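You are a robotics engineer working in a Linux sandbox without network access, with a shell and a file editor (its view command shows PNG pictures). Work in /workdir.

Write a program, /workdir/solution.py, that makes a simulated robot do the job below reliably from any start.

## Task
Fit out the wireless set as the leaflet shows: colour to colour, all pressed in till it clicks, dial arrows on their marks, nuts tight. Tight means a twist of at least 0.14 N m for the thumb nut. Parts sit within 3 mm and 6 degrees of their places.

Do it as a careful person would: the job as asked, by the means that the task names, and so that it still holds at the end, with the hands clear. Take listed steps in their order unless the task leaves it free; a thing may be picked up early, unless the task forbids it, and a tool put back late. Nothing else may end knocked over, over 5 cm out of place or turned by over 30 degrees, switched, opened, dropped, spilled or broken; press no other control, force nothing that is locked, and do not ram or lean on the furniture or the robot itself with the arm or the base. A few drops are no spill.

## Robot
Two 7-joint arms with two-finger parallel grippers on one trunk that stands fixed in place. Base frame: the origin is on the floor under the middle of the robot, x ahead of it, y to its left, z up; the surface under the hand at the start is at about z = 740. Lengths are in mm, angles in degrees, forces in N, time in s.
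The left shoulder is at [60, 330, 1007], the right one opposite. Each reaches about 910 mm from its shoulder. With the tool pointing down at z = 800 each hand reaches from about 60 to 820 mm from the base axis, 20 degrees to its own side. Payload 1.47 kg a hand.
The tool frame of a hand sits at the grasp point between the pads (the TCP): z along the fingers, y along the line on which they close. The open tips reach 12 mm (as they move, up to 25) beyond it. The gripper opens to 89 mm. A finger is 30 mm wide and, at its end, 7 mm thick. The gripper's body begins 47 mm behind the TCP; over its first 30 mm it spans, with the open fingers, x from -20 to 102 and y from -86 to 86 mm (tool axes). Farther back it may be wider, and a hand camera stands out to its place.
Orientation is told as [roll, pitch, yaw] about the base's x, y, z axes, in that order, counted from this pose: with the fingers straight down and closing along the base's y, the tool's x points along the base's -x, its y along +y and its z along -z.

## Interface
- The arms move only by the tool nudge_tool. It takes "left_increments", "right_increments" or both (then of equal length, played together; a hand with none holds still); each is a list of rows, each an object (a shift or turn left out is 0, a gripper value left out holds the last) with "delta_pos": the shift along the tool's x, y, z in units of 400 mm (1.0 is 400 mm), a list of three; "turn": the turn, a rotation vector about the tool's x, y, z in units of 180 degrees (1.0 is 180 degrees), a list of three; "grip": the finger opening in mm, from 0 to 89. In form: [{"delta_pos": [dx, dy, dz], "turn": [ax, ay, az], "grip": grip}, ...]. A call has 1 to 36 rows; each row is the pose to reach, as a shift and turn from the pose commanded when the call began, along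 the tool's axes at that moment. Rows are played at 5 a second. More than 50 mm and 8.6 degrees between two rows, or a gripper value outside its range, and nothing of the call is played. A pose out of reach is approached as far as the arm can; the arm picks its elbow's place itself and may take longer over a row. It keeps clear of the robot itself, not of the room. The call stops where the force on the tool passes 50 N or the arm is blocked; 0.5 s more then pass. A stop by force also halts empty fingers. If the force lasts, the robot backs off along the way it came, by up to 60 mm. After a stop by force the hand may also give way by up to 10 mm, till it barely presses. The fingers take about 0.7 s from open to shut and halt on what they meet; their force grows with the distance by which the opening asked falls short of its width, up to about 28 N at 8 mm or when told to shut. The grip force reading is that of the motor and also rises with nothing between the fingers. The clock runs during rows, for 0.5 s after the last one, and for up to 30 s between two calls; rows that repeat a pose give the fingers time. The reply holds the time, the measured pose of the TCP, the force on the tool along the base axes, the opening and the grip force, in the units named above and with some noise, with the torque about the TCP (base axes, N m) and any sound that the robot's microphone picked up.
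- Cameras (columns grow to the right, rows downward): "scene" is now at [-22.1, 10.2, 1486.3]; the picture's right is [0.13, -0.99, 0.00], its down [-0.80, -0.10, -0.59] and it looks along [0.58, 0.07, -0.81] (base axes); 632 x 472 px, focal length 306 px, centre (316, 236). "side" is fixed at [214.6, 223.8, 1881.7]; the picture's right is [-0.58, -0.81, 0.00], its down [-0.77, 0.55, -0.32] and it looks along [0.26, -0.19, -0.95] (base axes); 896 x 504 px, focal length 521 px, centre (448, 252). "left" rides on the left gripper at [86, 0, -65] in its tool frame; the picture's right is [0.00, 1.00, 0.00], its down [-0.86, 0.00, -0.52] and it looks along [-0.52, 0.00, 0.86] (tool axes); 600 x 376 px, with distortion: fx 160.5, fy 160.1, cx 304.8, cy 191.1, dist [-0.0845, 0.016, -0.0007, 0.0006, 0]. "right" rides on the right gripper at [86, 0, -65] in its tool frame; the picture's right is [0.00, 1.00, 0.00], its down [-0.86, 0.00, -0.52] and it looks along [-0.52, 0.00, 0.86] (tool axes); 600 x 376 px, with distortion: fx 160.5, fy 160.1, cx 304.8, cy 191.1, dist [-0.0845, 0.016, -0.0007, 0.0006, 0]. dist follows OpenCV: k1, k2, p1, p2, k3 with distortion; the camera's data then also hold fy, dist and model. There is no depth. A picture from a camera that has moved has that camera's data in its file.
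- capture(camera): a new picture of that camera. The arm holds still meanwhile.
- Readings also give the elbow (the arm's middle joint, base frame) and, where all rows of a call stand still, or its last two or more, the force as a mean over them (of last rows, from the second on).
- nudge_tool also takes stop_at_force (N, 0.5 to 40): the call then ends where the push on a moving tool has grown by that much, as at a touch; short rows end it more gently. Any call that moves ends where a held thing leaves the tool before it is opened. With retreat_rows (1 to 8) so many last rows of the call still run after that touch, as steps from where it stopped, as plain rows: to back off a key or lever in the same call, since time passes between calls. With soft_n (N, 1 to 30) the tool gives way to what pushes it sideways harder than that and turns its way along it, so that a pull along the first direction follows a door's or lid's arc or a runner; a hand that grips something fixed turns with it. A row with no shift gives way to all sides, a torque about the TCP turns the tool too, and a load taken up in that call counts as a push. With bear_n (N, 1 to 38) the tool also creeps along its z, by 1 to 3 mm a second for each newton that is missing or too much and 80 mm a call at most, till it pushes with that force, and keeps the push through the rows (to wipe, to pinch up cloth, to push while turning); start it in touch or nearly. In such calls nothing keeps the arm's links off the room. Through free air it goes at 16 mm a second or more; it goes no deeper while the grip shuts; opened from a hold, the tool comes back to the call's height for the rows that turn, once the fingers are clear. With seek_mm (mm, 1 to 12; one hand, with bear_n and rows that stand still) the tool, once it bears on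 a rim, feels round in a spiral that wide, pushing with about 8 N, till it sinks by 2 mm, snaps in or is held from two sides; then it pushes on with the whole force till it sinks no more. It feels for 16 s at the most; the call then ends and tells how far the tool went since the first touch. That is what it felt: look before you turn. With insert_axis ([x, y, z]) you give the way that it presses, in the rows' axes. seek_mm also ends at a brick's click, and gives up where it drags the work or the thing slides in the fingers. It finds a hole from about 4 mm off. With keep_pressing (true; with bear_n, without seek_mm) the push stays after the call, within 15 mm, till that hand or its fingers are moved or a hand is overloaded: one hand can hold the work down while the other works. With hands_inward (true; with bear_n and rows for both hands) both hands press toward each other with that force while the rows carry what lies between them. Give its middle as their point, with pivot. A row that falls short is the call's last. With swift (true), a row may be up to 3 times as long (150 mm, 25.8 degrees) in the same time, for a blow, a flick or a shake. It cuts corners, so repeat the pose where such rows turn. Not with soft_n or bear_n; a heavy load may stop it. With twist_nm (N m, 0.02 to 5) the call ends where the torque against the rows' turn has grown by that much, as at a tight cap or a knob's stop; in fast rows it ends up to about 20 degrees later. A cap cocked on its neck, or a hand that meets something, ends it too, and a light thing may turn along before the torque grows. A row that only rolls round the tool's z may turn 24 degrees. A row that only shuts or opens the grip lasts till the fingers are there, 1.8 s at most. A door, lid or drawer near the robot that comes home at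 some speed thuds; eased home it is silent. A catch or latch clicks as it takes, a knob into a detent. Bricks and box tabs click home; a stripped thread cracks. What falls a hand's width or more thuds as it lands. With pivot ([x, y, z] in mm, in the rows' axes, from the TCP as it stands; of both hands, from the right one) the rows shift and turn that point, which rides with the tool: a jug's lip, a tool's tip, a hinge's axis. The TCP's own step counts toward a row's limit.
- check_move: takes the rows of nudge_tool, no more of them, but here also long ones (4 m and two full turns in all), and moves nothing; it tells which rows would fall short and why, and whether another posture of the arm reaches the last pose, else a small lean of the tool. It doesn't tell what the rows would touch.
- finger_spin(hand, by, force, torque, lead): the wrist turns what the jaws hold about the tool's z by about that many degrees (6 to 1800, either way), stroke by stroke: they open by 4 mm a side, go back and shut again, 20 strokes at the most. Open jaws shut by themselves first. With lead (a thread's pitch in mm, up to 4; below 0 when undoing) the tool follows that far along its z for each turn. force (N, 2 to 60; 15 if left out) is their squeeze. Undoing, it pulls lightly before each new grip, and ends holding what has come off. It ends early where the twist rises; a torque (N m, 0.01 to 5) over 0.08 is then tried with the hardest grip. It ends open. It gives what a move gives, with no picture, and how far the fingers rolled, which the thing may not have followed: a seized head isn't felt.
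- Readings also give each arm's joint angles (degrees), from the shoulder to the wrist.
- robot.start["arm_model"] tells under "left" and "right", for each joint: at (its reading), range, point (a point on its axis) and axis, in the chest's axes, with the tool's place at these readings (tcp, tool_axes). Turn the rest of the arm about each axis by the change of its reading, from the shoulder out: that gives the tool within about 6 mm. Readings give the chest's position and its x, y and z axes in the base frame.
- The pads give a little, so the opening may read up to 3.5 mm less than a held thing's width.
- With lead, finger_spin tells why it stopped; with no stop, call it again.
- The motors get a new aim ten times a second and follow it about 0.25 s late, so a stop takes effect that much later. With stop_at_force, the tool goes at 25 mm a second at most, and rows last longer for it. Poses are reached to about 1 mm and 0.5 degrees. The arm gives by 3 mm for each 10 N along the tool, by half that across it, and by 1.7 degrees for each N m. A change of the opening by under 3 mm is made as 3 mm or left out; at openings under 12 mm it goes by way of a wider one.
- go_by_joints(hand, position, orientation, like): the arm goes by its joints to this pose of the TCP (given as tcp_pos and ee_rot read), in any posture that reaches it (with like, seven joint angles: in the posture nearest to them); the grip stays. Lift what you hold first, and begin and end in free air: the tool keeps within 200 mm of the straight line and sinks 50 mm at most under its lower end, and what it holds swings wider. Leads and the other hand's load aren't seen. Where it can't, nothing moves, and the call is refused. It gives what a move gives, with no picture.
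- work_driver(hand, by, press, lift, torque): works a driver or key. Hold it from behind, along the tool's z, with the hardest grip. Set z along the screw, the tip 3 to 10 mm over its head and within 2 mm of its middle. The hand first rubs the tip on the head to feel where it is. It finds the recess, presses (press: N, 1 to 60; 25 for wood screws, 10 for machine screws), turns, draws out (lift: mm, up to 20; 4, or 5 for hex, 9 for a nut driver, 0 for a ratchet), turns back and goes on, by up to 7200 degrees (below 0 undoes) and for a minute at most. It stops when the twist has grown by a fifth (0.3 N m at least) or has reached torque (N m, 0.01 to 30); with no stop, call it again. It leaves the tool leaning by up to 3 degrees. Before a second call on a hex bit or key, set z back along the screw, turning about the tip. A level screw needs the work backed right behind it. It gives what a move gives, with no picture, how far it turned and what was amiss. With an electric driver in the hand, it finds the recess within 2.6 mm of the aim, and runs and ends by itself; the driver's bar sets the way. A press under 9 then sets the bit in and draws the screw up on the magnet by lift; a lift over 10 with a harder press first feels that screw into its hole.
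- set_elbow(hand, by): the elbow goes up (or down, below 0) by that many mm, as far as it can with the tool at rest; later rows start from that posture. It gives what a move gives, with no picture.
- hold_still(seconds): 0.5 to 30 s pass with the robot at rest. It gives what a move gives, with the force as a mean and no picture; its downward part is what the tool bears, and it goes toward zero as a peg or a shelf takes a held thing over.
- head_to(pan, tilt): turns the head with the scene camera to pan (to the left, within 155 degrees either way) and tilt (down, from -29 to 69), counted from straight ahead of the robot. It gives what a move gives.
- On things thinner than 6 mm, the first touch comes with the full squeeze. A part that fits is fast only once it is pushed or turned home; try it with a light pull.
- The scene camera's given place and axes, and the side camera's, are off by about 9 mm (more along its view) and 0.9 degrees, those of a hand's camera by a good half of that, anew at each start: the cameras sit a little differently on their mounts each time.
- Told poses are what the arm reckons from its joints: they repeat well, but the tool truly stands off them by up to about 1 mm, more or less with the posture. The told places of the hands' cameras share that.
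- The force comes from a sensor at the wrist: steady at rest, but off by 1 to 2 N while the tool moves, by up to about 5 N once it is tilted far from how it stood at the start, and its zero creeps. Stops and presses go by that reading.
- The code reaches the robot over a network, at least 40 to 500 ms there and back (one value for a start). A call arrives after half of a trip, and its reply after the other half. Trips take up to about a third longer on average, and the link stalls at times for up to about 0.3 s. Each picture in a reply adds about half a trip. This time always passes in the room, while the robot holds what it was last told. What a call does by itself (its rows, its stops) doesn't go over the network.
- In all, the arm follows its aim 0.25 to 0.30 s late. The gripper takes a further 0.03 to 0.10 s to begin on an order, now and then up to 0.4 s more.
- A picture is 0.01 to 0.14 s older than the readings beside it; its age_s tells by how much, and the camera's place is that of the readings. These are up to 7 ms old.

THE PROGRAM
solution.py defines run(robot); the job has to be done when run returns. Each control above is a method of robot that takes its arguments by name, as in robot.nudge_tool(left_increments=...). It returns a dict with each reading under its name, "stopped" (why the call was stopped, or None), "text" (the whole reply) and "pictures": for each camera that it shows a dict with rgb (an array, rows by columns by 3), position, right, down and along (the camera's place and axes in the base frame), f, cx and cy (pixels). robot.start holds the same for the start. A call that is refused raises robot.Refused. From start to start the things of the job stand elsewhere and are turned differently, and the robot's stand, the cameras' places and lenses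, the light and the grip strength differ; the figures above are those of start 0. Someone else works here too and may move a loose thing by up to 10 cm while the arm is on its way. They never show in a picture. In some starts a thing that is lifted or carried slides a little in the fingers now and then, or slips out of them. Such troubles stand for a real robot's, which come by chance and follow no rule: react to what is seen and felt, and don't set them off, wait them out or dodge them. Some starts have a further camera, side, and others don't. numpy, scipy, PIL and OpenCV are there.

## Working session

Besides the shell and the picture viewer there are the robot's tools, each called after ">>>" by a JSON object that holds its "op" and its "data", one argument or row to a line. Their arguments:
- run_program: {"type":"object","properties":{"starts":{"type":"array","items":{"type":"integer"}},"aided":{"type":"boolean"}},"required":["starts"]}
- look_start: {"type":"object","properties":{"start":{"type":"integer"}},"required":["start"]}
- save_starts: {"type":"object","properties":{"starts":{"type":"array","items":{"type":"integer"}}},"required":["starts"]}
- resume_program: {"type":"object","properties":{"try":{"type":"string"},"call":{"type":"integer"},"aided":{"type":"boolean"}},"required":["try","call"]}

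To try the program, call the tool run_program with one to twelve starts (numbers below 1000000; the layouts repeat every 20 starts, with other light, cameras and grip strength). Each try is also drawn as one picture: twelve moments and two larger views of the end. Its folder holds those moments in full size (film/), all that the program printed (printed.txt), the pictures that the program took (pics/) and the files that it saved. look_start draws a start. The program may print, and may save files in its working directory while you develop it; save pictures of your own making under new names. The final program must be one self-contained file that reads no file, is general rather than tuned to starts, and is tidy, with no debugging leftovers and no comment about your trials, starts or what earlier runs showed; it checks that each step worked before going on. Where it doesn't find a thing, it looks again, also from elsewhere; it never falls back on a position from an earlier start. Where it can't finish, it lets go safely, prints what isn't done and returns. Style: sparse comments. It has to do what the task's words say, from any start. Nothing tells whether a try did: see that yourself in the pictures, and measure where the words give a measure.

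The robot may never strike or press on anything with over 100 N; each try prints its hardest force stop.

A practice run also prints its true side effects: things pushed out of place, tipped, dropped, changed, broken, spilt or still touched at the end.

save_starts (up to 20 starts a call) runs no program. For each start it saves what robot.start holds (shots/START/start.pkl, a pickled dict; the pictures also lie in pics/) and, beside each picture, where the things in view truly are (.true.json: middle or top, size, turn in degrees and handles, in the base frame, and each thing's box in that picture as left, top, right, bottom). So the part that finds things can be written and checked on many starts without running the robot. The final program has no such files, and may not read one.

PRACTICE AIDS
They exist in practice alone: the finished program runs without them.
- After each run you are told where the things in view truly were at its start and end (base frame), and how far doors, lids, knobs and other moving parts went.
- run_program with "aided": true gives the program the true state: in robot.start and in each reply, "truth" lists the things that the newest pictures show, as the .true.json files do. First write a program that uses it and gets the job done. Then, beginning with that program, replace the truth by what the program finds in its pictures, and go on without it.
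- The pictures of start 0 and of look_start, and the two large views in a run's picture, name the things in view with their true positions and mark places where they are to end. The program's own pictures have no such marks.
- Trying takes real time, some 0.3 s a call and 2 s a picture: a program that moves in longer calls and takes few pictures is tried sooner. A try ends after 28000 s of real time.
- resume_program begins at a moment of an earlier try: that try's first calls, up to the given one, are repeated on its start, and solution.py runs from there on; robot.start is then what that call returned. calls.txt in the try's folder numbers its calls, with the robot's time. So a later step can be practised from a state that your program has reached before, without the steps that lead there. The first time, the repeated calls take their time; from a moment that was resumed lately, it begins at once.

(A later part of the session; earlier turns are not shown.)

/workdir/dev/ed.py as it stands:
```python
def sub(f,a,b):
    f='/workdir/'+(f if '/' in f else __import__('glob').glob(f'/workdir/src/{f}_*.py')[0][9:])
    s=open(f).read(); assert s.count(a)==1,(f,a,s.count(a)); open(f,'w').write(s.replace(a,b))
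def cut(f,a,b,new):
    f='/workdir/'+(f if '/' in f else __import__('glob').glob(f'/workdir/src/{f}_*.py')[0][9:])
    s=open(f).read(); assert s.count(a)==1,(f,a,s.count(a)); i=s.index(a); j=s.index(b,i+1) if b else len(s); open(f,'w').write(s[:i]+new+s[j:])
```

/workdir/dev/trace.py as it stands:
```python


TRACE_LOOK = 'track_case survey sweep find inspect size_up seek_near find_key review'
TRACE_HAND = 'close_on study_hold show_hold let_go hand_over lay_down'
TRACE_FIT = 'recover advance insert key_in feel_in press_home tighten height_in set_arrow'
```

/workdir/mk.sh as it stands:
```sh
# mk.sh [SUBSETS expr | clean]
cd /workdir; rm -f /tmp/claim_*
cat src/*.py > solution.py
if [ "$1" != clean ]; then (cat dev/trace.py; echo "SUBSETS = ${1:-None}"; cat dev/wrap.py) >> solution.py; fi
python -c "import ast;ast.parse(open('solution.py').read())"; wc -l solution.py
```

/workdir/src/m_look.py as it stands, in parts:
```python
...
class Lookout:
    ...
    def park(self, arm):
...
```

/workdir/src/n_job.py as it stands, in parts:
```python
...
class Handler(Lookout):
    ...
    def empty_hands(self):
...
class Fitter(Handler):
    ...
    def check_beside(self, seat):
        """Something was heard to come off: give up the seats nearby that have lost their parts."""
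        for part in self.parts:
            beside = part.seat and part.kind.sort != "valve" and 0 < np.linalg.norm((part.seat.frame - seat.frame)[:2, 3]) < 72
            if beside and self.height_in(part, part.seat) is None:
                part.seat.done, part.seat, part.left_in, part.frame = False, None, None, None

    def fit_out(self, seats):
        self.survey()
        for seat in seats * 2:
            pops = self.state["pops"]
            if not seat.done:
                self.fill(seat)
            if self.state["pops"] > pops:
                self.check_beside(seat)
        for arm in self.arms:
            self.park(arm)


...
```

```bash
cd /workdir && bash mk.sh clean && python - <<'E'
import ast,re,collections
src=open('solution.py').read()
t=ast.parse(src)
names=collections.Counter(re.findall(r'[A-Za-z_][A-Za-z_0-9]*',src))
defs=set()
for n in ast.walk(t):
    if isinstance(n,(ast.FunctionDef,ast.ClassDef)): defs.add(n.name)
    if isinstance(n,ast.Name) and isinstance(n.ctx,ast.Store): defs.add(n.id)
    if isinstance(n,ast.Attribute) and isinstance(n.ctx,ast.Store): defs.add(n.attr)
    if isinstance(n,(ast.Import,ast.ImportFrom)):
        for a in n.names: defs.add(a.asname or a.name)
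    if isinstance(n,ast.arg): defs.add(n.arg)
print([d for d in defs if names[d]<2])
# unused locals / args
for f in ast.walk(t):
    if isinstance(f,ast.FunctionDef):
        st={n.id for n in ast.walk(f) if isinstance(n,ast.Name) and isinstance(n.ctx,ast.Store)}|{a.arg for a in f.args.args}
        ld={n.id for n in ast.walk(f) if isinstance(n,ast.Name) and isinstance(n.ctx,ast.Load)}
        u=st-ld-{'_','self'}
        if u: print(f.name,u)
print([l for l in src.split('\n') if '#' in l])
print([l for l in src.split('\n') if 'print(' in l or 'open(' in l])
print(max(len(l) for l in src.split('\n')), sum(len(l)>140 for l in src.split('\n')))
E
head -30 solution.py
```

```text
2624 solution.py
['__getitem__', '__add__', 'run']
arrow_spin {'kind'}
['# ---------------------------------------------------------------- geometry', '# ---------------------------------------------------------------- arm kinematics', '# ---------------------------------------------------------------- solids', '# ---------------------------------------------------------------- cameras', '# hue and its leeway (degrees), least and most saturation, least and most lightness; all against plain steel', '        tint = 0.22 * np.clip(-light, 0, 0.7) * ramp(0.012 - 0.8 * a - 0.6 * b, 0.03)  # wood colours cream in the shade', '# ---------------------------------------------------------------- the set', '# paint, x, y, radius and level of the disc on the panel, radius and top of the post on it', '# ---------------------------------------------------------------- shapes', '    top, collar = (-18.2, "none") if paint == "mirror" else (-20.6, paint)  # a mirror makes the base look longer', '# ---------------------------------------------------------------- fitting shapes to pictures', '# ----------------------------------------------------------------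 the work place', '# ---------------------------------------------------------------- finding the parts', '# ---------------------------------------------------------------- the arms', '# ---------------------------------------------------------------- grasps', '# ---------------------------------------------------------------- planning', '# ---------------------------------------------------------------- looking', '# ---------------------------------------------------------------- handling', '# ---------------------------------------------------------------- the job']
['        print("Gave up:", trouble)', '            print("Not done:", seat.kind.name)']
164 40
"""Fit out the wireless set: link, nuts, cartridge, knobs, dials, plugs, coils, valves."""
import itertools
from contextlib import suppress
from copy import copy
from dataclasses import dataclass, field
from functools import cached_property

import cv2
import numpy as np
from scipy import ndimage
from scipy.optimize import least_squares
from scipy.sparse.csgraph import dijkstra
from scipy.spatial.transform import Rotation

X, Y, Z = np.eye(3)
HANDS = ("left", "right")
TOOL_DOWN = np.diag([-1.0, 1.0, -1.0])


class Trouble(Exception):
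    """A step did not work out."""


# ---------------------------------------------------------------- geometry

def unit(v):
    v = np.asarray(v, float)
    return v / np.maximum(np.linalg.norm(v, axis=-1, keepdims=True), 1e-12)
```

```bash
cd /workdir && cat src/j_arm.py src/l_plan.py
```

```text
# ---------------------------------------------------------------- the arms

CAMERA = pose(np.array([[0, 1, 0], [-0.8551, 0, -0.5184], [-0.5184, 0, 0.8551]]).T, [86, 0, -65])
BODY = np.array([(x, y, -63, 17) for x in (-6, 6) for y in (-33, 0, 33)]
                + [(0, -20, -105, 33), (0, 20, -105, 33), (0, 0, -145, 46), (0, 0, -200, 47), (0, 0, -255, 50), (92, 0, -74, 19), (62, 0, -105, 18)], float)
BETWEEN_FINGERS = np.array([(0, y, 3, 9) for y in (-24, 0, 24)], float)
LIMB = np.array([np.eye(7)[a] * (1 - share) + np.eye(7)[b] * share
                 for a, b, share in ((4, 3, 0), (4, 3, 0.25), (4, 3, 0.5), (4, 3, 0.75), (4, 3, 1), (2, 0, 0.1), (2, 0, 0.5))])
LIMB_RADII = np.array([70, 62, 62, 62, 68, 62, 62.0])
TRUNK = post(75, 700, 1070, 60, 330) + post(75, 700, 1070, 60, -330) + post(60, 700, 1560, -30, 0) + box((-300, 160), (-700, 700), (0, 745))


def finger_spheres(width):
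    """Centres and radii of spheres that fill both fingers; the first eight are the tips' corners."""
    finger = [(x, y, 0, 0) for x in (-15, 15) for y in (0, 7)] + [(x, 3.5, 3.5, 3.5) for x in (-11.5, -4, 4, 11.5)]
    finger += [(x, 4.5, back, 4.5) for x in (-10.5, 0, 10.5) for back in (12, 22, 33)]
    finger += [(x, 8.5, back, 8.5) for x in (-5, 5) for back in (48, 61)] + [(0, 19, 62, 10), (0, 31, 72, 11)]
    return np.array([(x, side * (width / 2 + y), tip_reach(width) - back, r) for x, y, back, r in finger for side in (-1, 1)])


FINGERS = np.array([finger_spheres(width) for width in range(90)])


def gap_spheres(width):
    return np.array([(x, 0, tip_reach(width) - back, min(width / 2, 7)) for x in (-8, 8) for back in (10, 22, 34, 46, 58)])


def clearance(frames, spheres, world):
    return np.min(world.distance(carry(frames, spheres[..., :3])) - spheres[..., 3], axis=-1)


def balls(centres, radii):
    return Solids(pose(pos=centres), np.outer(radii, (0.95, 0.95, 0.9)), np.ones(len(radii)))


class Arm:
    def __init__(self, robot, hand, state):
        self.robot, self.hand, self.state, self.camera = robot, hand, state, Camera()
        self.kin = Kinematics(robot.start["arm_model"][hand], pose(np.array(state["chest axes"]).T, state["chest position"]))
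        self.side = np.sign(self.kin.shoulder[1])
        self.aim, self.stopped, self.trail = self.tool, None, [self.q] * 8
        self.load, self.hold, self.grasp, self.other = None, None, None, None

    @property
    def tool(self):
        return pose(from_angles(self.state[f"{self.hand}_ee_rot"]), self.state[f"{self.hand}_tcp_pos"])

    @property
    def q(self):
        return np.array(self.state[f"{self.hand}_joint angles"], float)

    @property
    def width(self):
        return self.state[f"{self.hand}_grip_width"]

    @property
    def force(self):
        return np.array(self.state[f"{self.hand}_contact_force"])

    @property
    def caught(self):
        return self.load is not None and self.force[2] < -11

    @property
    def clicks(self):
        return self.state["clicks"]

    def call(self, control, **arguments):
        try:
            reply = getattr(self.robot, control)(**arguments)
        except self.robot.Refused as refusal:
            raise Trouble(f"{control} was refused: {refusal}") from None
        self.state.update({key: value for key, value in reply.items() if key.startswith(HANDS)})
        self.listen(reply)
        self.stopped = reply["stopped"]
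        if self.load:
            self.load.frame = self.tool @ self.hold

    def listen(self, reply):
        heard = " ".join(line for line in reply["text"].splitlines() if line.startswith("heard"))
        self.state["clicks"] += "snap" in heard or "click" in heard
        self.state["pops"] += "pop" in heard

    def capture(self):
        reply = self.robot.capture(camera=self.hand)
        self.listen(reply)
        return View(self.camera, reply["pictures"][self.hand], self.tool, self.width)

    def rows(self, targets, grip=None, step=30.0):
        """Rows that lead from the commanded pose through the targets."""
        frames = [self.aim]
        for target in targets:
            start, way = frames[-1], untwist(inverse(frames[-1]) @ target)
            count = int(max(1, np.ceil(np.linalg.norm(way[:3]) / step), np.ceil(np.linalg.norm(way[3:]) / min(8, step))))
            frames += [between(start, target, (k + 1) / count) for k in range(count)]
        if len(frames) > 37:
            return self.rows(targets, grip, step * 1.1)
        ways = [untwist(inverse(self.aim) @ frame) for frame in frames[1:]]
        extra = {} if grip is None else {"grip": float(np.clip(grip, 0, 89))}
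        return [{"delta_pos": (way[:3] / 400).tolist(), "turn": (way[3:] / 180).tolist(), **extra} for way in ways]

    def arrive(self, target):
        miss = untwist(inverse(target) @ self.tool)
        there = not self.stopped and np.linalg.norm(miss[:3]) < 1.6 and np.linalg.norm(miss[3:]) < 1
        self.aim = target if there else self.tool
        return there

    def nudge(self, *targets, grip=None, step=30.0, **options):
        """Move in straight lines; gives whether the tool got there."""
        self.call("nudge_tool", **{f"{self.hand}_increments": self.rows(targets, grip, step)}, **options)
        return self.arrive(targets[-1])

    def move(self, *targets, grip=None, step=10.0):
        """Move through free air, and make up for a miss."""
        if not (self.nudge(*targets, grip=grip, step=step) or self.stopped):
            self.nudge(targets[-1], step=step)
        if self.stopped:
            raise Trouble(f"the {self.hand} hand was stopped: {self.stopped}")

    def bear(self, force, seek):
        """Feel downward for a hole and push into it."""
        down = (-self.aim[2, :3]).tolist()
        self.call("nudge_tool", **{f"{self.hand}_increments": self.rows([self.aim] * 3)}, bear_n=force, seek_mm=seek, insert_axis=down)
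        self.aim = self.tool

    def touch(self, depth, force=4):
        """Go down slowly, by so much at most, till something is felt."""
        self.nudge(shifted(self.aim, -depth * Z), stop_at_force=force, step=1.3)

    def push(self, force, depth=12.0):
        """Press down in steps till it clicks, steering against the arm's sideways give; gives how far the tool sank."""
        start, zero, clicks = self.tool, self.force, self.clicks
        target = shifted(self.aim, -5 * Z)
        for _ in range(14):
            self.nudge(target, target, step=2.5)
            self.aim = self.tool if self.stopped else target
            load, sunk = self.force - zero, start[2, 3] - self.tool[2, 3]
            here = shifted(start, -sunk * Z)
            if self.stopped or self.clicks > clicks or load[2] > force - 1.5 or sunk > depth:
                break
            lead = untwist(inverse(self.tool) @ shifted(target, 0.3 * load * (1, 1, 0)))
            target = here @ twist(lead * min(load[2] + 8, force) / load[2]) if load[2] > 4 else shifted(target, -4 * Z)
        stopped = self.stopped
        self.nudge(here, step=5)
        self.stopped = self.stopped or stopped
        return sunk

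    def grip(self, width):
        self.call("nudge_tool", **{f"{self.hand}_increments": [{"grip": float(np.clip(width, 0, 89))}]})

    def spheres(self):
        load = [] if self.load is None else [np.pad(carry(self.hold, self.load.kind.shape.skin[::5, :3]), ((0, 0), (0, 1)), constant_values=3)]
        return np.concatenate([finger_spheres(self.width)[np.r_[0:8, 34:46]], BODY] + load)

    def solids(self):
        limb = balls(LIMB @ self.kin.forward(self.q)[1], LIMB_RADII)
        hand = (gripper_solids(self.width) + balls(BODY[6:, :3], BODY[6:, 3])).moved(self.tool)
        return limb + hand + (self.load.solids if self.load else Solids())

    def limb_clearance(self, places, world):
        return np.min((world + TRUNK).distance(LIMB[:5] @ places) - LIMB_RADII[:5], axis=-1)

    def reach(self, tools, world, near=None, step=10.0, cling=1.0, spare=4.0):
        """For each tool pose the cost of its best posture (infinite without one), and that posture."""
        costs, best = np.full(len(tools), np.inf), np.zeros((len(tools), 7))
        index, q, slack = self.kin.postures(tools, step) if len(tools) else ([], None, None)
        if not len(index):
            return costs, best
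        places, room = self.kin.forward(q)[1], np.minimum(q - self.kin.low, self.kin.high - q)
        cost = (np.sum((np.maximum(25 - room, 0) / 12) ** 2, axis=1) + (np.maximum(30 - slack, 0) / 16) ** 2 + (np.maximum(slack - 390, 0) / 45) ** 2
                + (np.maximum(20 - np.abs(q[:, 5]), 0) / 12) ** 2 + (np.maximum(1300 - places[:, 3, 2], 0) / 170) ** 2
                + (np.maximum(-55 - q[:, 5], 0) / 8) ** 2 + (np.maximum(8 - np.abs(q[:, 1]), 0) / 8) ** 2 + (q[:, 2] / 80) ** 2 + np.abs(q[:, 4]) / 200)
        if near is not None:
            cost += cling * (np.max(np.abs(q - near), axis=1) / 100 + np.sum(np.abs(q - near)[:, :6], axis=1) / 300)
        order = np.lexsort((cost, index))
        order = order[(np.arange(len(order)) - np.searchsorted(index[order], index[order]) < 6) & (slack[order] > spare) & (room[order].min(axis=1) > 6)]
        order = order[self.limb_clearance(places[order], world[(world.halves.max(axis=1) > 50) | (world.frames[:, 2, 3] > 920)]) > 8][::-1]
        costs[index[order]], best[index[order]] = cost[order], q[order]
        return costs, best

    def room_at(self, q, world):
        """The tool's places in these postures, and how far the arm keeps from things and from itself."""
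        tools, places = self.kin.forward(q)
        spheres = self.spheres()
        points = carry(tools, spheres[:, :3])
        own = np.linalg.norm(points[:, :, None] - (LIMB[3:] @ places)[:, None], axis=-1) - LIMB_RADII[3:]
        hand = np.minimum((world + TRUNK).distance(points), own.min(axis=-1) + 20) - spheres[:, 3]
        return tools[:, :3, 3], np.minimum(hand.min(axis=-1), self.limb_clearance(places, world))

    def way_cost(self, a, b, world, bounds):
        """What it costs to turn the joints evenly from a to b: more for passing near things, infinite for coming too near."""
        turn = np.abs(b - a).max()
        points, gap = self.room_at(np.linspace(a, b, int(turn / 4) + 3), world)
        gone = np.linspace(0, 1, len(gap)) * (np.linalg.norm(points[-1] - points[0]) + turn)
        need, wish = (np.minimum(most, np.minimum(gap[0] + rate * gone, gap[-1] + rate * gone[::-1]) - 3) for most, rate in ((16, 0.1), (45, 0.25)))
        outside = 0 if bounds is None else np.sum(~bounds(points) & (np.minimum(gone, gone[::-1]) > 70))
        return turn + 40 + np.maximum(wish - gap, 0).sum() + 30 * outside if np.all(gap >= need) else np.inf

    def stations(self, start, goal, world, spare):
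        """Postures by which a way may pass: above its ends, high over the table, where the arm came by, and so many at random."""
        dice, found = np.random.default_rng(spare), []
        for q, tool in zip((start, goal), self.kin.forward([start, goal])[0]):
            inward = unit((np.array([480, self.side * 100, 0]) - tool[:3, 3]) * (1, 1, 0))
            lifts = shifted(tool, np.array([(up * Z + aside * inward) for up in (0, 50, 110, 190, 280) for aside in (0, 60, 140)])[1:])
            found += [self.reach(lifts, world, q, 4.0, 3.0)]
        high = pose(spin(Z, np.arange(0, 360, 45))[:, None] @ TOOL_DOWN, [(430, self.side * y, 1080) for y in (0, 180, 360)])
        found += [self.reach(high.reshape(-1, 4, 4), world, (start + goal) / 2)]
        anywhere = np.linspace(start, goal, spare) + dice.normal(0, 25, (spare, 7))
        anywhere = anywhere[(self.kin.margin(anywhere) > 8) & np.all(self.kin.forward(anywhere)[0][:, (0, 2), 3] > (230, 900), axis=1)]
        postures = np.concatenate([q[np.isfinite(cost)] for cost, q in found] + [anywhere, self.trail[-8:]])
        points, gap = self.room_at(postures, world)
        return postures[(gap > np.where(np.arange(len(gap))[::-1] < 8, 12, 20)) & (points[:, 2] < 1250)]

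    def find_way(self, goal, world, bounds):
        """The postures along the cheapest clear way to the goal; a stretch is checked only once a way needs it."""
        start = self.q
        if self.way_cost(start, goal, world, bounds) < np.abs(goal - start).max() + 80:
            return [goal]
        for spare in (0, 400):
            nodes = [start, goal, *self.stations(start, goal, world, spare)]
            costs, known = np.abs(np.array(nodes)[:, None] - nodes).max(axis=-1) + 40, set()
            while len(known) < 200 + spare:
                before, way = dijkstra(costs, indices=1, return_predecessors=True)[1], [0]
                while way[-1] not in (1, -9999):
                    way.append(before[way[-1]])
                if way[-1] != 1:
                    break
                unknown = [pair for pair in zip(way, way[1:]) if pair not in known]
                if not unknown:
                    return [nodes[k] for k in way[1:]]
                for a, b in sorted(unknown, key=min):
                    costs[a, b] = costs[b, a] = self.way_cost(nodes[a], nodes[b], world, bounds)
                    known.add((a, b))
                    if np.isinf(costs[a, b]):
                        break
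        raise Trouble("no clear way")

    def astray(self, q):
        """Whether the arm is far from this posture; the first and third joints may stand in for each other."""
        off = self.q - q
        return np.abs(np.r_[off[[1, 3, 4, 5, 6]], off[0] + off[2], off[0] / 3]).max() > 15

    def swing(self, q, tool):
        """Go by the joints, in stages short enough to keep near straight lines and, with the wrist bent back, to this posture."""
        path, turn = self.kin.forward(np.linspace(self.q, q, 11))[0], np.abs(q - self.q).max()
        points = path[:, :3, 3]
        bulge = np.linalg.norm(points - np.linspace(points[0], points[-1], 11), axis=1).max()
        if bulge < 140 and points[:, 2].min() > points[[0, -1], 2].min() - 30 and (q[5] > -55 or turn < 30):
            with suppress(Trouble):
                self.call("go_by_joints", hand=self.hand, position=tool[:3, 3].tolist(), orientation=to_angles(tool[:3, :3]), like=q.tolist())
                return self.arrive(tool)
        if turn < 30:
            before, after = self.room_at(np.array([self.q, q]), self.other.solids())[1]
            if after < min(before, 70):
                raise Trouble("the arms would come too close")
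            return self.nudge(*path[2:-1:2], tool, step=20, stop_at_force=8)
        half = (self.q + q) / 2
        self.swing(half, path[5])
        if not (self.stopped or self.astray(half)):
            self.swing(q, tool)

    def travel(self, q, tool, world, bounds, stages):
        """Follow a clear way of at most so many stages to the tool pose, planning anew where the arm strays from it."""
        if self.caught:
            raise Trouble("the load is caught")
        for _ in range(3):
            way = self.find_way(q, world, bounds)
            if len(way) > stages:
                raise Trouble("the way is too winding")
            for via in way:
                self.trail.append(self.q)
                force, target = self.force, tool if via is q else self.kin.forward(via)[0]
                self.swing(via, target)
                if np.linalg.norm(self.force - force) > 8 and np.linalg.norm((self.tool - target)[:3, 3]) > 3 and not self.stopped:
                    self.nudge(shifted(self.aim, 20 * unit(self.force - force)), step=5)
                    self.stopped = "it met something"
                if self.stopped:
                    raise Trouble(f"the {self.hand} arm was stopped: {self.stopped}")
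                if self.astray(via):
                    break
            if np.abs(untwist(inverse(tool) @ self.tool)).max() < 5:
                return
        raise Trouble(f"the {self.hand} arm did not get there")


# ---------------------------------------------------------------- planning

@dataclass(eq=False)
class Seat:
    """Where a part belongs, in the case's frame; how far above that it enters, and below what height it is surely in."""
    kind: Kind
    frame: np.ndarray
    entry: float
    snug: float
    done: bool = False

    @property
    def snaps(self):
        return self.kind.name not in ("link", "nut")


def leaflet():
    upright = np.eye(3)
    steps = [("link", np.mean(STUDS, axis=0), 829.5, 17, 5, upright)]
    steps += [("nut", stud, 839.2, 12, 9, upright) for stud in STUDS]
    steps += [("cartridge", CLIPS, 828, 15, 6, spin(Y, 90))]
    steps += [("knob", shaft, 832, 13, 8, upright) for shaft in KNOB_SHAFTS]
    steps += [("dial", shaft, 832, 13, 8, upright) for shaft in DIAL_SHAFTS]
    steps += [(f"{paint} plug", place, 839.2, 11, 6.5, upright) for paint, *place in PLUG_SOCKETS]
    steps += [(f"{paint} coil", place, 844.5 + COIL_RADII[paint], 12, 7, upright) for paint, *place in COIL_SOCKETS]
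    steps += [(f"{paint} valve", place, 867, 17, 6.5, spin(Z, -90)) for paint, *place in VALVE_SOCKETS]
    return [Seat(KINDS[name], pose(rot, [*place, z]), entry, snug) for name, place, z, entry, snug, rot in steps]


@dataclass
class Grip:
    arm: Arm
    frame: np.ndarray
    width: float
    askew: bool = False


@dataclass
class Move:
    """A part's way from where it lies to a seat or a resting place, by one grip or by two with a change of hands."""
    cost: float = np.inf
    grips: tuple = ()
    target: np.ndarray = None
    seat: Seat = None


def like_misses(part, tools):
    """The extra cost of tool poses that are turned like those in which the part was missed."""
    return sum(3 * np.exp(-(angle_between(tools[..., :3, 2], tool[:3, 2]) ** 2 + wrap(angle_between(tools[..., :3, 1], tool[:3, 1]), 180) ** 2) / 30 ** 2)
               for tool in part.missed)


class Planner:
    def __init__(self, room, arms, parts):
        self.room, self.arms, self.parts, self.dice = room, arms, parts, np.random.default_rng(0)

    def ground(self, *without):
        held = [arm.load for arm in self.arms]
        return self.room.ground() + union(part.solids for part in self.parts if part not in (*without, *held))

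    def world(self, *without):
        return self.ground(*without) + self.room.fittings() + self.room.walls()

    def takings(self, part, *without):
        """The costs of the grasps where the part lies."""
        start, grasps = levelled(part.kind, part.frame), part.kind.grasps
        return grasps.judge(start, self.world(part, *without), self.arms) + like_misses(part, (start @ grasps.copies)[:, None] @ grasps.frames)

    def snatch(self, part):
        """The cost and grip by which to get a part out of a tight place; the fingers may stand askew and turn it as they shut."""
        world, hull = self.world(part).near(part.frame[:3, 3], 700), carry(part.frame, part.kind.shape.hull)
        axis, best = part.frame[:3, 2 if part.kind.round else 0], (np.inf, None)
        for turn, width, (points, length), _ in grips_of(part.kind.name):
            if not np.allclose(turn, np.eye(3)):
                continue
            spine, tip = carry(part.frame, points), tip_reach(width)
            spread = np.array([180, 60, 35, 1, 14, 8])
            tries = self.dice.uniform(-1, 1, (4000, 6)) * spread + (0, 0, 0, 0, 0, 8)
            for share in (0.2, 0.15, 0.1, 0.06, 0.04, 0.02, 0.01):
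                yaw, lean, roll, along, aside, depth = tries.T
                rots = spin(Z, yaw) @ spin(Y, lean) @ spin(X, roll) @ TOOL_DOWN
                anchors = spine.mean(axis=0) + np.outer(along, spine[-1] - spine[0]) / 2
                tools = pose(rots, anchors - turned(rots, np.c_[aside, 0 * aside, tip - depth]))
                x, y, z = np.moveaxis(carry(inverse(tools), hull), -1, 0)
                y = y * (np.abs(x) < 17) * (z < tip + 1)
                tools, widths = shifted(tools, rots[:, :, 1] * (y.max(axis=1) + y.min(axis=1))[:, None] / 2), np.ptp(y, axis=1)
                x, _, z = np.moveaxis(carry(inverse(tools), spine), -1, 0)
                fingers = np.concatenate([FINGERS[round(width) + 0 * widths.astype(int), :8], FINGERS[np.minimum(widths + 6, 89).astype(int)]], axis=1)
                cost = (pad_cost(x, tip - z, length)[1] + (np.degrees(np.arcsin(np.abs(rots[:, :, 1] @ axis))) / 35) ** 2 + np.maximum(widths - 82, 0) * 50
                        + grip_risk(tools, fingers, world, part.frame[:3, 3]) + like_misses(part, tools) + (roll / 30) ** 2 + (lean / 60) ** 2)
                order = np.argsort(cost)[:400]
                costs = cost[order] + [np.minimum(arm.reach(shifted(tools[order], 25 * Z), world, spare=6)[0], 80) for arm in self.arms]
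                arm, pick = np.divmod(costs.argmin(), len(order))
                if costs.min() < min(best[0], 14):
                    best = costs.min(), Grip(self.arms[arm], inverse(part.frame) @ tools[order[pick]], widths[order[pick]], True)
                tries = np.repeat(tries[order[np.argsort(costs.min(axis=0))[:50]]], 24, axis=0)
                tries += self.dice.normal(0, share, tries.shape) * np.minimum(spread, 90) * self.dice.uniform(0, 2, (len(tries), 1))
        return best

    def join(self, part, taking, giving, target, keyed):
        """The best move, given the costs of the grasps where the part lies and at the target."""
        grasps, spare = part.kind.grasps, inverse(part.frame) @ levelled(part.kind, part.frame)
        free = giving if keyed else np.broadcast_to(giving.min(axis=1, keepdims=True), giving.shape)
        total = taking + free
        arm, index = np.divmod(total.argmin(), total[0].size)
        cost, holds = total.min(), [(arm, index)]
        for first, second in ((0, 1), (1, 0)):
            if taking[first].min() + free[second].min() + 4.5 < cost:
                pair, take, give = grasps.hand_over(taking[first], free[second], self.dice)
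                if pair + 3 < cost:
                    cost, holds = pair + 3, [(first, take), (second, give)]
        if np.isinf(cost):
            return Move()
        arm, (copy, k) = holds[-1][0], np.divmod(holds[-1][1], len(grasps.frames))
        if not keyed:
            target = target @ grasps.copies[giving[arm, :, k].argmin()] @ inverse(grasps.copies[copy])
        grips = [Grip(self.arms[arm], spare @ grasps.frame(index), grasps.width[index % len(grasps.frames)]) for arm, index in holds]
        return Move(cost, grips, target @ inverse(spare))

    def resting_places(self, part, tilt, toward, world, count=5):
        """Poses in open places on the table, the trays or the panel, the handiest first."""
        room, shape = self.room, part.kind.shape
        points = shape.hull @ spin(Y, tilt).T
        radius, height = np.linalg.norm(points[:, :2], axis=1).max(), -points[:, 2].min()
        spots = level_grid(pose(pos=[(room.near + room.far) / 2, (room.left + room.right) / 2, 0]),
                           (room.far - room.near) / 2, (room.left - room.right) / 2, 0, 15).reshape(-1, 3)
        spots[:, 2] = room.level(spots)
        rims = spots[:, None] + circle(8) * (radius + 12)
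        spots = spots[np.all((room.level(rims) == spots[:, 2:]) & room.inside(rims, 20), axis=1)]
        distances = world.distances(spots + 10 * Z)
        rise = world.frames[:, 2, 3] + dot(np.abs(world.frames[:, 2, :3]), world.halves) - spots[:, 2:]
        space, elbow_room = (np.where(rise > least, distances, 1e3).min(axis=1) - radius for least in (2, 60))
        cost = np.linalg.norm(spots - toward, axis=1) / 250 - np.minimum(space, 50) / 25 - np.minimum(elbow_room, 130) / 50
        cost += 1.0 * (spots[:, 2] > TRAY) + 0.5 * (spots[:, 2] < TRAY) + np.where(room.inside(spots, 70), 0, 1)
        chosen = []
        for spot in spots[space > 8][np.argsort(cost[space > 8])]:
            if len(chosen) < count and all(np.linalg.norm(spot - other) > 110 for other in chosen):
                chosen.append(spot)
        yaws = (0,) if tilt % 180 == 0 and part.kind.round else (0, 180, 90, 270)
        return [pose(spin(Z, yaw) @ spin(Y, tilt), spot + height * Z) for spot in chosen for yaw in yaws]

    def route(self, part, seat, ready=True):
        """The next move that brings the part toward its seat; one that is not ready has to be stood up first."""
        kind, grasps, world = part.kind, part.kind.grasps, self.world(part)
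        start, taking = levelled(kind, part.frame), self.takings(part)
        if np.isinf(taking.min()):
            return Move()
        keyed = kind.keyed and ready
        home = self.room.case @ seat.frame @ (inverse(part.frame) @ start if keyed else pose())
        lever = np.linalg.norm((grasps.centre @ seat.frame[:3, :3].T)[:, :2], axis=1) / 15 + 7 * (kind.sort == "coil") * (grasps.width > 40)
        homes = [home, home @ REVERSE][:1 + (kind.name == "cartridge")]
        givings = [grasps.judge(frame, world, self.arms, {"nut": 1, "valve": 31}.get(kind.sort, 65), 38) + lever for frame in homes]
        best = min((self.join(part, taking, giving, frame, keyed) for frame, giving in zip(homes, givings) if ready), key=lambda move: move.cost, default=Move())
        best.seat, onward = seat, np.min(givings, axis=(0, 2))
        for rest in self.resting_places(part, kind.rests[0], (start + home)[:3, 3] / 2, world) if best.cost > 8 else ():
            there = grasps.judge(rest, world, self.arms)
            rest_of_way = np.min(there.min(axis=1) + onward) + 1
            if np.isinf(rest_of_way) and np.isinf(best.cost):
                rest_of_way = there.min() + 30
            if taking.min() + there.min() + rest_of_way < best.cost:
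                move = self.join(part, taking, there, rest, False)
                move.cost += rest_of_way
                best = min(best, move, key=lambda move: move.cost)
            if best.cost < taking.min() + onward.min() + 9:
                break
        return best

    def put_aside(self, part, away_from):
        """A move that lays the part down in the open, much as it lies now."""
        kind, world = part.kind, self.world(part)
        start = levelled(kind, part.frame)
        taking, best = self.takings(part), Move()
        tilt = kind.rests[(spin(Y, np.array(kind.rests))[:, 2] @ start[2, :3]).argmax()]
        tilts = dict.fromkeys([kind.rests[0]] if kind.sort == "coil" or tilt == 46 else [kind.rests[0], tilt])
        for tilt in tilts if np.isfinite(taking.min()) else ():
            for rest in self.resting_places(part, tilt, start[:3, 3], world + post(90, TABLE, PANEL, *away_from[:2]), 3):
                best = min(best, self.join(part, taking, kind.grasps.judge(rest, world, self.arms), rest, False), key=lambda move: move.cost)
                if best.cost < taking.min() + 6:
                    return best
        return best

    def in_the_way(self, part):
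        """Loose neighbours without which the part could be taken much more safely, the worst first."""
        def best(*without):
            return self.takings(part, *without).min()

        near = [other for other in self.parts if other is not part and not other.seat and other.solids.distance(part.frame[:3, 3]) < 90]
        if near and np.isinf(best(*near)):
            near = [other for other in near if other.solids.distance(part.frame[:3, 3]) < 35]
        elif not near or best(*near) + 4 >= best():
            return []
        return sorted(near, key=lambda other: (best(other), other.solids.distance(part.frame[:3, 3])))
```

```bash
cd /workdir && cat src/i_find.py
```

```text
# ---------------------------------------------------------------- finding the parts

@dataclass(eq=False)
class Patch:
    """How a part shows from above: a spot or ring of one paint, its heights, its places on the part, and the part's likely turns."""
    paint: str
    radius: float
    heights: tuple
    anchors: list
    turns: np.ndarray
    hole: float = 0.0


@dataclass(eq=False)
class Kind:
    """A kind of part: its patches, the tilts at which it rests, a match that leaves no doubt, and how high a holder may carry it."""
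    name: str
    patches: list
    rests: tuple
    sure: float
    raised: float = 0.0
    round: bool = True

    @property
    def shape(self):
        return SHAPES[self.name]

    @property
    def sort(self):
        return self.name.split()[-1]

    @property
    def keyed(self):
        return self.sort in ("dial", "valve")

    @property
    def size(self):
        return np.linalg.norm(self.shape.hull, axis=1).max()

    @property
    def flip(self):
        """The half turn that swaps the part's ends and keeps its patch in place."""
        return shifted(REVERSE, 2 * np.mean(self.patches[0].anchors, axis=0))

    @cached_property
    def grasps(self):
        return Grasps(self)


def spun(turns, step):
    return (turns[:, None] @ spin(Z, np.arange(0, 360, step))).reshape(-1, 3, 3)


def coil_patches(paint, radius):
    return [Patch(paint, radius, (16, 32), [0 * Z], spun(resting_turns((0, 25, 55), 24), 30) @ spin(Y, 90), 14),
            Patch(paint, 15, (56,), [(radius - 8) * Z], spin(Z, np.arange(0, 180, 12)))]


REVERSE = pose(spin(Y, 180))
ANY_TURN = resting_turns((0, 22, 45, 68, 90, 112, 135, 158, 180), 22)
DIAL_TURNS = np.r_[spun(resting_turns((0, 22), 25), 24), resting_turns((70, 130, 180), 30)]
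KINDS = {kind.name: kind for kind in [
    *[Kind(f"{paint} coil", coil_patches(paint, radius), (90, -90, 0), 0.45, round=False) for paint, radius in COIL_RADII.items()],
    *[Kind(f"{name} valve", [Patch(paint, 19, (32, 56), np.outer((4 + extra / 2, 18 + extra), Z), ANY_TURN)], (0, 82.5), 0.46)
      for name, paint, extra in (("blue", "blue", 0), ("orange", "orange", 12), ("silver", "mirror", 0))],
    Kind("link", [Patch("copper", 8, (8,), np.outer((-32, -16, 0, 16, 32), X), spin(Z, np.arange(0, 180, 10)))], (0,), 0.55, 8, False),
    Kind("dial", [Patch("silver", 31, (8, 16), [-4 * Z], DIAL_TURNS)], (0, 180), 0.45),
    *[Kind(f"{paint} plug", [Patch(paint, 8, (8,), np.outer((0, 5, 10), Z), ANY_TURN)], (89, 180), 0.55) for paint, _, _ in PLUG_SOCKETS],
    Kind("nut", [Patch("brass", 10, (8,), [3 * Z], resting_turns((0, 45, 90, 135, 180), 45))], (0, 46, 90, 180), 0.55),
    Kind("knob", [Patch("cream", 12, (16,), [0 * Z], resting_turns((0, 45, 90, 135, 180), 30))], (0, 90, 180), 0.58),
    Kind("cartridge", [Patch("cream", 7, (8,), np.outer((-14, -7, 0, 7, 14), Z), resting_turns((90,), 12))], (90,), 0.5, 4)]}

HOLDERS = {"link": union(box((15 * side, 21 * side), (-15, 15), (-10, -2.4)) for side in (-1, 1)),
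           "cartridge": union(box((-3, 10), (-10, 10), (17 * side, 29 * side)) for side in (-1, 1))}


@dataclass(eq=False)
class Part:
    kind: Kind
    frame: np.ndarray = None
    score: float = 0.0
    seat: "Seat" = None
    left_in: "Seat" = None
    socketed: bool = False
    troubles: int = 0
    fell_at: np.ndarray = None
    missed: list = field(default_factory=list)

    @property
    def solids(self):
        return Solids() if self.frame is None else self.kind.shape.solids.moved(self.frame)

    def fall(self):
        self.frame, self.fell_at = None, self.frame[:3, 3]


def levelled(kind, frames):
    """Round parts spun about their axis till their y lies level."""
    return frames @ pose(spin(Z, np.degrees(np.arctan2(-frames[..., 2, 1], -frames[..., 2, 0])) * kind.round))


def gaps(kind, frames, ground):
    return ground.distance(carry(frames, kind.shape.hull)).min(axis=-1)


def settled(kind, frames, ground):
    """The nearest poses in which the part rests squarely."""
    ups = spin(Y, np.array(kind.rests))[:, 2] @ levelled(kind, frames)[:, :3, :3].swapaxes(1, 2)
    frames = pose(align(ups[np.arange(len(ups)), ups[..., 2].argmax(axis=1)], Z) @ frames[:, :3, :3], frames[:, :3, 3])
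    gap = gaps(kind, frames, ground)
    return shifted(frames, np.outer(np.where(np.abs(gap - kind.raised) < np.abs(gap), kind.raised, 0) - gap, Z))


def match(kind, frames, views, cover, ground=None):
    """How well the views bear out each pose; less for one that floats above the ground or cuts into it."""
    score = np.sqrt(edge_score(kind.shape, frames, views, cover, 0.3) * skin_score(kind.shape, frames, views, cover))
    if ground is None:
        return score
    gap = gaps(kind, frames, ground)
    return score / np.sqrt(1 + (np.minimum(gap + 0.7, 0) / 4) ** 2 + (np.maximum(gap - kind.raised - 1, 0) / 12) ** 2)


def belief(kind, frame, room):
    """How far a match counts in this pose: the leaflet's pictures and the valve sockets look like parts."""
    free = room.back.distance(frame[:3, 3]) > 0 and gaps(kind, frame, room.stands) > -8
    return 1.0 if free and POSTS.moved(room.case).distance(frame[:3, 3]) > -4 else 0.7


def best_views(views, place, cover, count):
    seeing = [view for view in views if view.shows(place[None] + 6 * Z, cover)[0]]
    return sorted(seeing, key=lambda view: np.linalg.norm(view.eye - place))[:count]


def hole_depth(frame, views, cover):
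    """Above zero if the middle of a knob's underside looks darker than the ring about it, below zero if it looks plain."""
    middles, ring = carry(frame, np.r_[circle(6) * 1.2, [0 * Z]] - 11.3 * Z), carry(frame, circle(12) * 6.5 - 11.3 * Z)
    total = 0.0
    for view in views:
        facing = dot(unit(middles[-1] - view.eye), frame[:3, 2])
        if facing > 0.4 and view.shows(middles - frame[:3, 2], cover).all():
            dark = np.percentile(view.tones(view.project(ring))[0], 30) - view.tones(view.project(middles))[0].min()
            total += np.clip(dark - 0.2, -0.2, 0.4) * (facing * 150 / np.linalg.norm(middles[-1] - view.eye)) ** 2
    return total


def polish(kind, frames, views, cover, ground):
    """The best pose near these or their reverses, free or resting squarely, and its match."""
    free = refine(kind.shape, np.r_[frames, frames @ kind.flip], views, (4, 3, 2, 1.5), cover)
    square = refine(kind.shape, settled(kind, free, ground), views, (3, 2, 1.5), cover, LEVEL)
    frames, props = np.r_[free, square], np.sum(ground.distances(carry(free, kind.shape.hull)).min(axis=1) < 2.5, axis=1)
    scores = match(kind, frames, views, cover, ground)
    pick = np.argmax(scores * np.r_[np.where(props > 1, 0.95, 0.8), np.ones(len(square))])
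    best = frames[pick]
    if kind.name == "knob" and hole_depth(best @ REVERSE, views, cover) > hole_depth(best, views, cover):
        best = best @ REVERSE
    return best, scores[pick]


def fit_at(kind, patch, place, views, cover, ground):
    """The best pose of a kind of part whose patch is near this place, and its match."""
    cover, ground = cover.near(place, 130), ground.near(place, 80)
    views = best_views(views, place, cover, 6)
    if len(views) < 2:
        return pose(pos=place), 0.0
    frames = np.concatenate([pose(patch.turns, place - patch.turns @ anchor) for anchor in patch.anchors])
    frames = shifted(frames, np.outer(np.clip(-gaps(kind, frames, ground), -10, 10), Z))
    rough = skin_score(kind.shape, frames, views[:3], cover) + edge_score(kind.shape, frames, views[:3], cover, slack=2.5)
    rough /= 1 + (np.minimum(gaps(kind, frames, ground), 0) / 12) ** 2
    frames = refine(kind.shape, frames[np.argsort(-rough)[:12]], views, (patch.radius / 4 + 4, 5, 4), cover)
    return polish(kind, frames[np.argsort(-match(kind, frames, views, cover, ground))[:3]], views, cover, ground)


def stands_out(layer, patch, step):
    """How much more of the paint lies within the patch's outline than about it and in its hole."""
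    size = round(1.5 * patch.radius / step) + 1
    radii = np.hypot(*np.mgrid[-size:size + 1, -size:size + 1]) * step
    inner = ramp(patch.radius - radii, step) * ramp(radii - patch.hole, step) if patch.hole else ramp(patch.radius - radii, step)
    outer = ramp(radii - patch.radius - step, step) * (radii <= size * step) + 4 * (radii < patch.hole - step)
    return cv2.filter2D(layer, -1, inner / inner.sum() - outer / outer.sum())


def leads(kinds, views, room, low, high, step=4):
    """For each kind, the patches that stand out between the bounds, with their places, best first."""
    def on_wood(eye, points):
        behind = eye + (points - eye) * ((eye[2] - TABLE) / (eye[2] - points[:, 2:]))
        return (room.inside(behind) & (CASE.moved(room.case).distance(behind + 20 * Z) > 0)) | (points[:, 2] > PANEL)

    grid = level_grid(pose(pos=[*(low + high)[:2] / 2, 0]), *(high - low)[:2] / 2, 0, step)
    grid[..., 2] = room.level(grid)
    likely = (grid[..., 2] <= high[2]) * np.where(room.back.distance(grid + Z) > 0, 1, 0.3)
    wanted, layers = {(height, patch.paint) for kind in kinds for patch in kind.patches for height in patch.heights}, {}
    for height, group in itertools.groupby(sorted(wanted), key=lambda item: item[0]):
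        paints = [paint for _, paint in group]
        volume, weight = blend(views, grid + height * Z, painted(*paints), room.blocks().grown(-1), 340, on_wood)
        layers.update({(paint, height): volume[..., k] * (weight > 0.3) for k, paint in enumerate(paints)})
    found = {kind: [] for kind in kinds}
    for kind in kinds:
        for patch in kind.patches:
            score = np.array([stands_out(layers[patch.paint, height], patch, step) * likely for height in patch.heights])
            span = round(2 * patch.radius / step) + 1
            peaks = (score == ndimage.maximum_filter(score, (3, span, span))) & (score > 0.1)
            places = (grid + np.array(patch.heights)[:, None, None, None] * Z)[peaks]
            found[kind] += [(value, patch, place) for value, place in zip(score[peaks], places)]
    return {kind: [item[1:] for item in sorted(items, key=lambda item: -item[0])] for kind, items in found.items()}


def find_parts(parts, others, views, room, low, high):
    """Give each of the parts the pose between the bounds that matches best: the sure ones first, then the doubtful and those at the edge."""
    kinds, missing = [kind for kind in KINDS.values() if any(part.kind is kind for part in parts)], list(parts)
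    waiting, fits = leads(kinds, views, room, low, high), []
    taken, ground = union(part.solids for part in others), room.ground()

    def accept(kind, frame, score):
        nonlocal taken
        part = next((part for part in missing if part.kind is kind), None)
        if part and room.inside(frame[:3, 3], -8) and gaps(kind, frame, taken) > -4 and taken.distance(frame[:3, 3]) > 0:
            part.frame, part.score = frame, score
            taken += part.solids
            missing.remove(part)

    for tries in (2, 3, 5):
        for kind in kinds:
            for _ in range(tries):
                waiting[kind] = [(patch, place) for patch, place in waiting[kind] if taken.distance(place) > 2]
                if waiting[kind] and any(part.kind is kind for part in missing):
                    frame, score = fit_at(kind, *waiting[kind].pop(0), views, ground.grown(-1) + taken, ground + taken)
                    fits.append((kind, frame, score * belief(kind, frame, room)))
                    if fits[-1][2] > kind.sure and room.inside(frame[:3, 3], 10):
                        accept(*fits.pop())
    for kind, frame, score in sorted(fits, key=lambda fit: -fit[2] / fit[0].sure):
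        if score > 0.65 * kind.sure:
            accept(kind, frame, score)
```

```bash
cd /workdir && python - <<'E'
exec(open('/workdir/dev/ed.py').read())
sub('n','''                self.check_beside(seat)
        for arm in self.arms:
            self.park(arm)''','''                self.check_beside(seat)
        self.empty_hands()
        for arm in self.arms:
            self.park(arm)''')
E
rm -rf dev/src_bak11; cp -r src dev/src_bak11; cat fakeall.sh; time bash fakeall.sh 2 9 2>&1 | tail -30 | cut -c1-200; df -h /workdir | tail -1; free -m
```

```text
export OMP_NUM_THREADS=1
cd /workdir; echo $@ | tr ' ' '\n' | xargs -P2 -I{} sh -c 'python dev/fake.py {} > /tmp/fake{}.out 2>&1'
for n in $@; do echo "$n $(tail -1 /tmp/fake$n/log.txt | cut -d' ' -f3-9) | $(cat /tmp/fake$n.out | tr '\n' ' ' | sed 's/Not done: //g' | cut -c1-300) | $(grep -h "~ \|FAKE" /tmp/fake$n/log.txt | sed 's/^ *//; s/UNREACHED.*//; s/~ //' | cut -c1-34 | sort | uniq -c | tr -s ' ' | tr '\n' ';')"; done
2 cpu 69 rss 195 t 1538.3557067480315 |  |  2 no clear way; 1 the way is too winding;
9 cpu 74 rss 202 t 1647.3593905595526 |  |  3 FAKE ; 1 the left arm did not get there; 3 the way is too winding;
/dev/vda        252G  2.6G   79G   4% /
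               total        used        free      shared  buff/cache   available
Mem:            3984         361        3466          13         382        3623
Swap:              0           0           0
real	1m19.185s
user	2m21.673s
sys	0m1.266s
```

```bash
cd /workdir && bash mk.sh clean && tail -15 solution.py && cp solution.py dev/solution_023.py
```

```text
2625 solution.py
                self.check_beside(seat)
        self.empty_hands()
        for arm in self.arms:
            self.park(arm)


def run(robot):
    seats = leaflet()
    try:
        Fitter(robot).fit_out(seats)
    except Trouble as trouble:
        print("Gave up:", trouble)
    for seat in seats:
        if not seat.done:
            print("Not done:", seat.kind.name)
```

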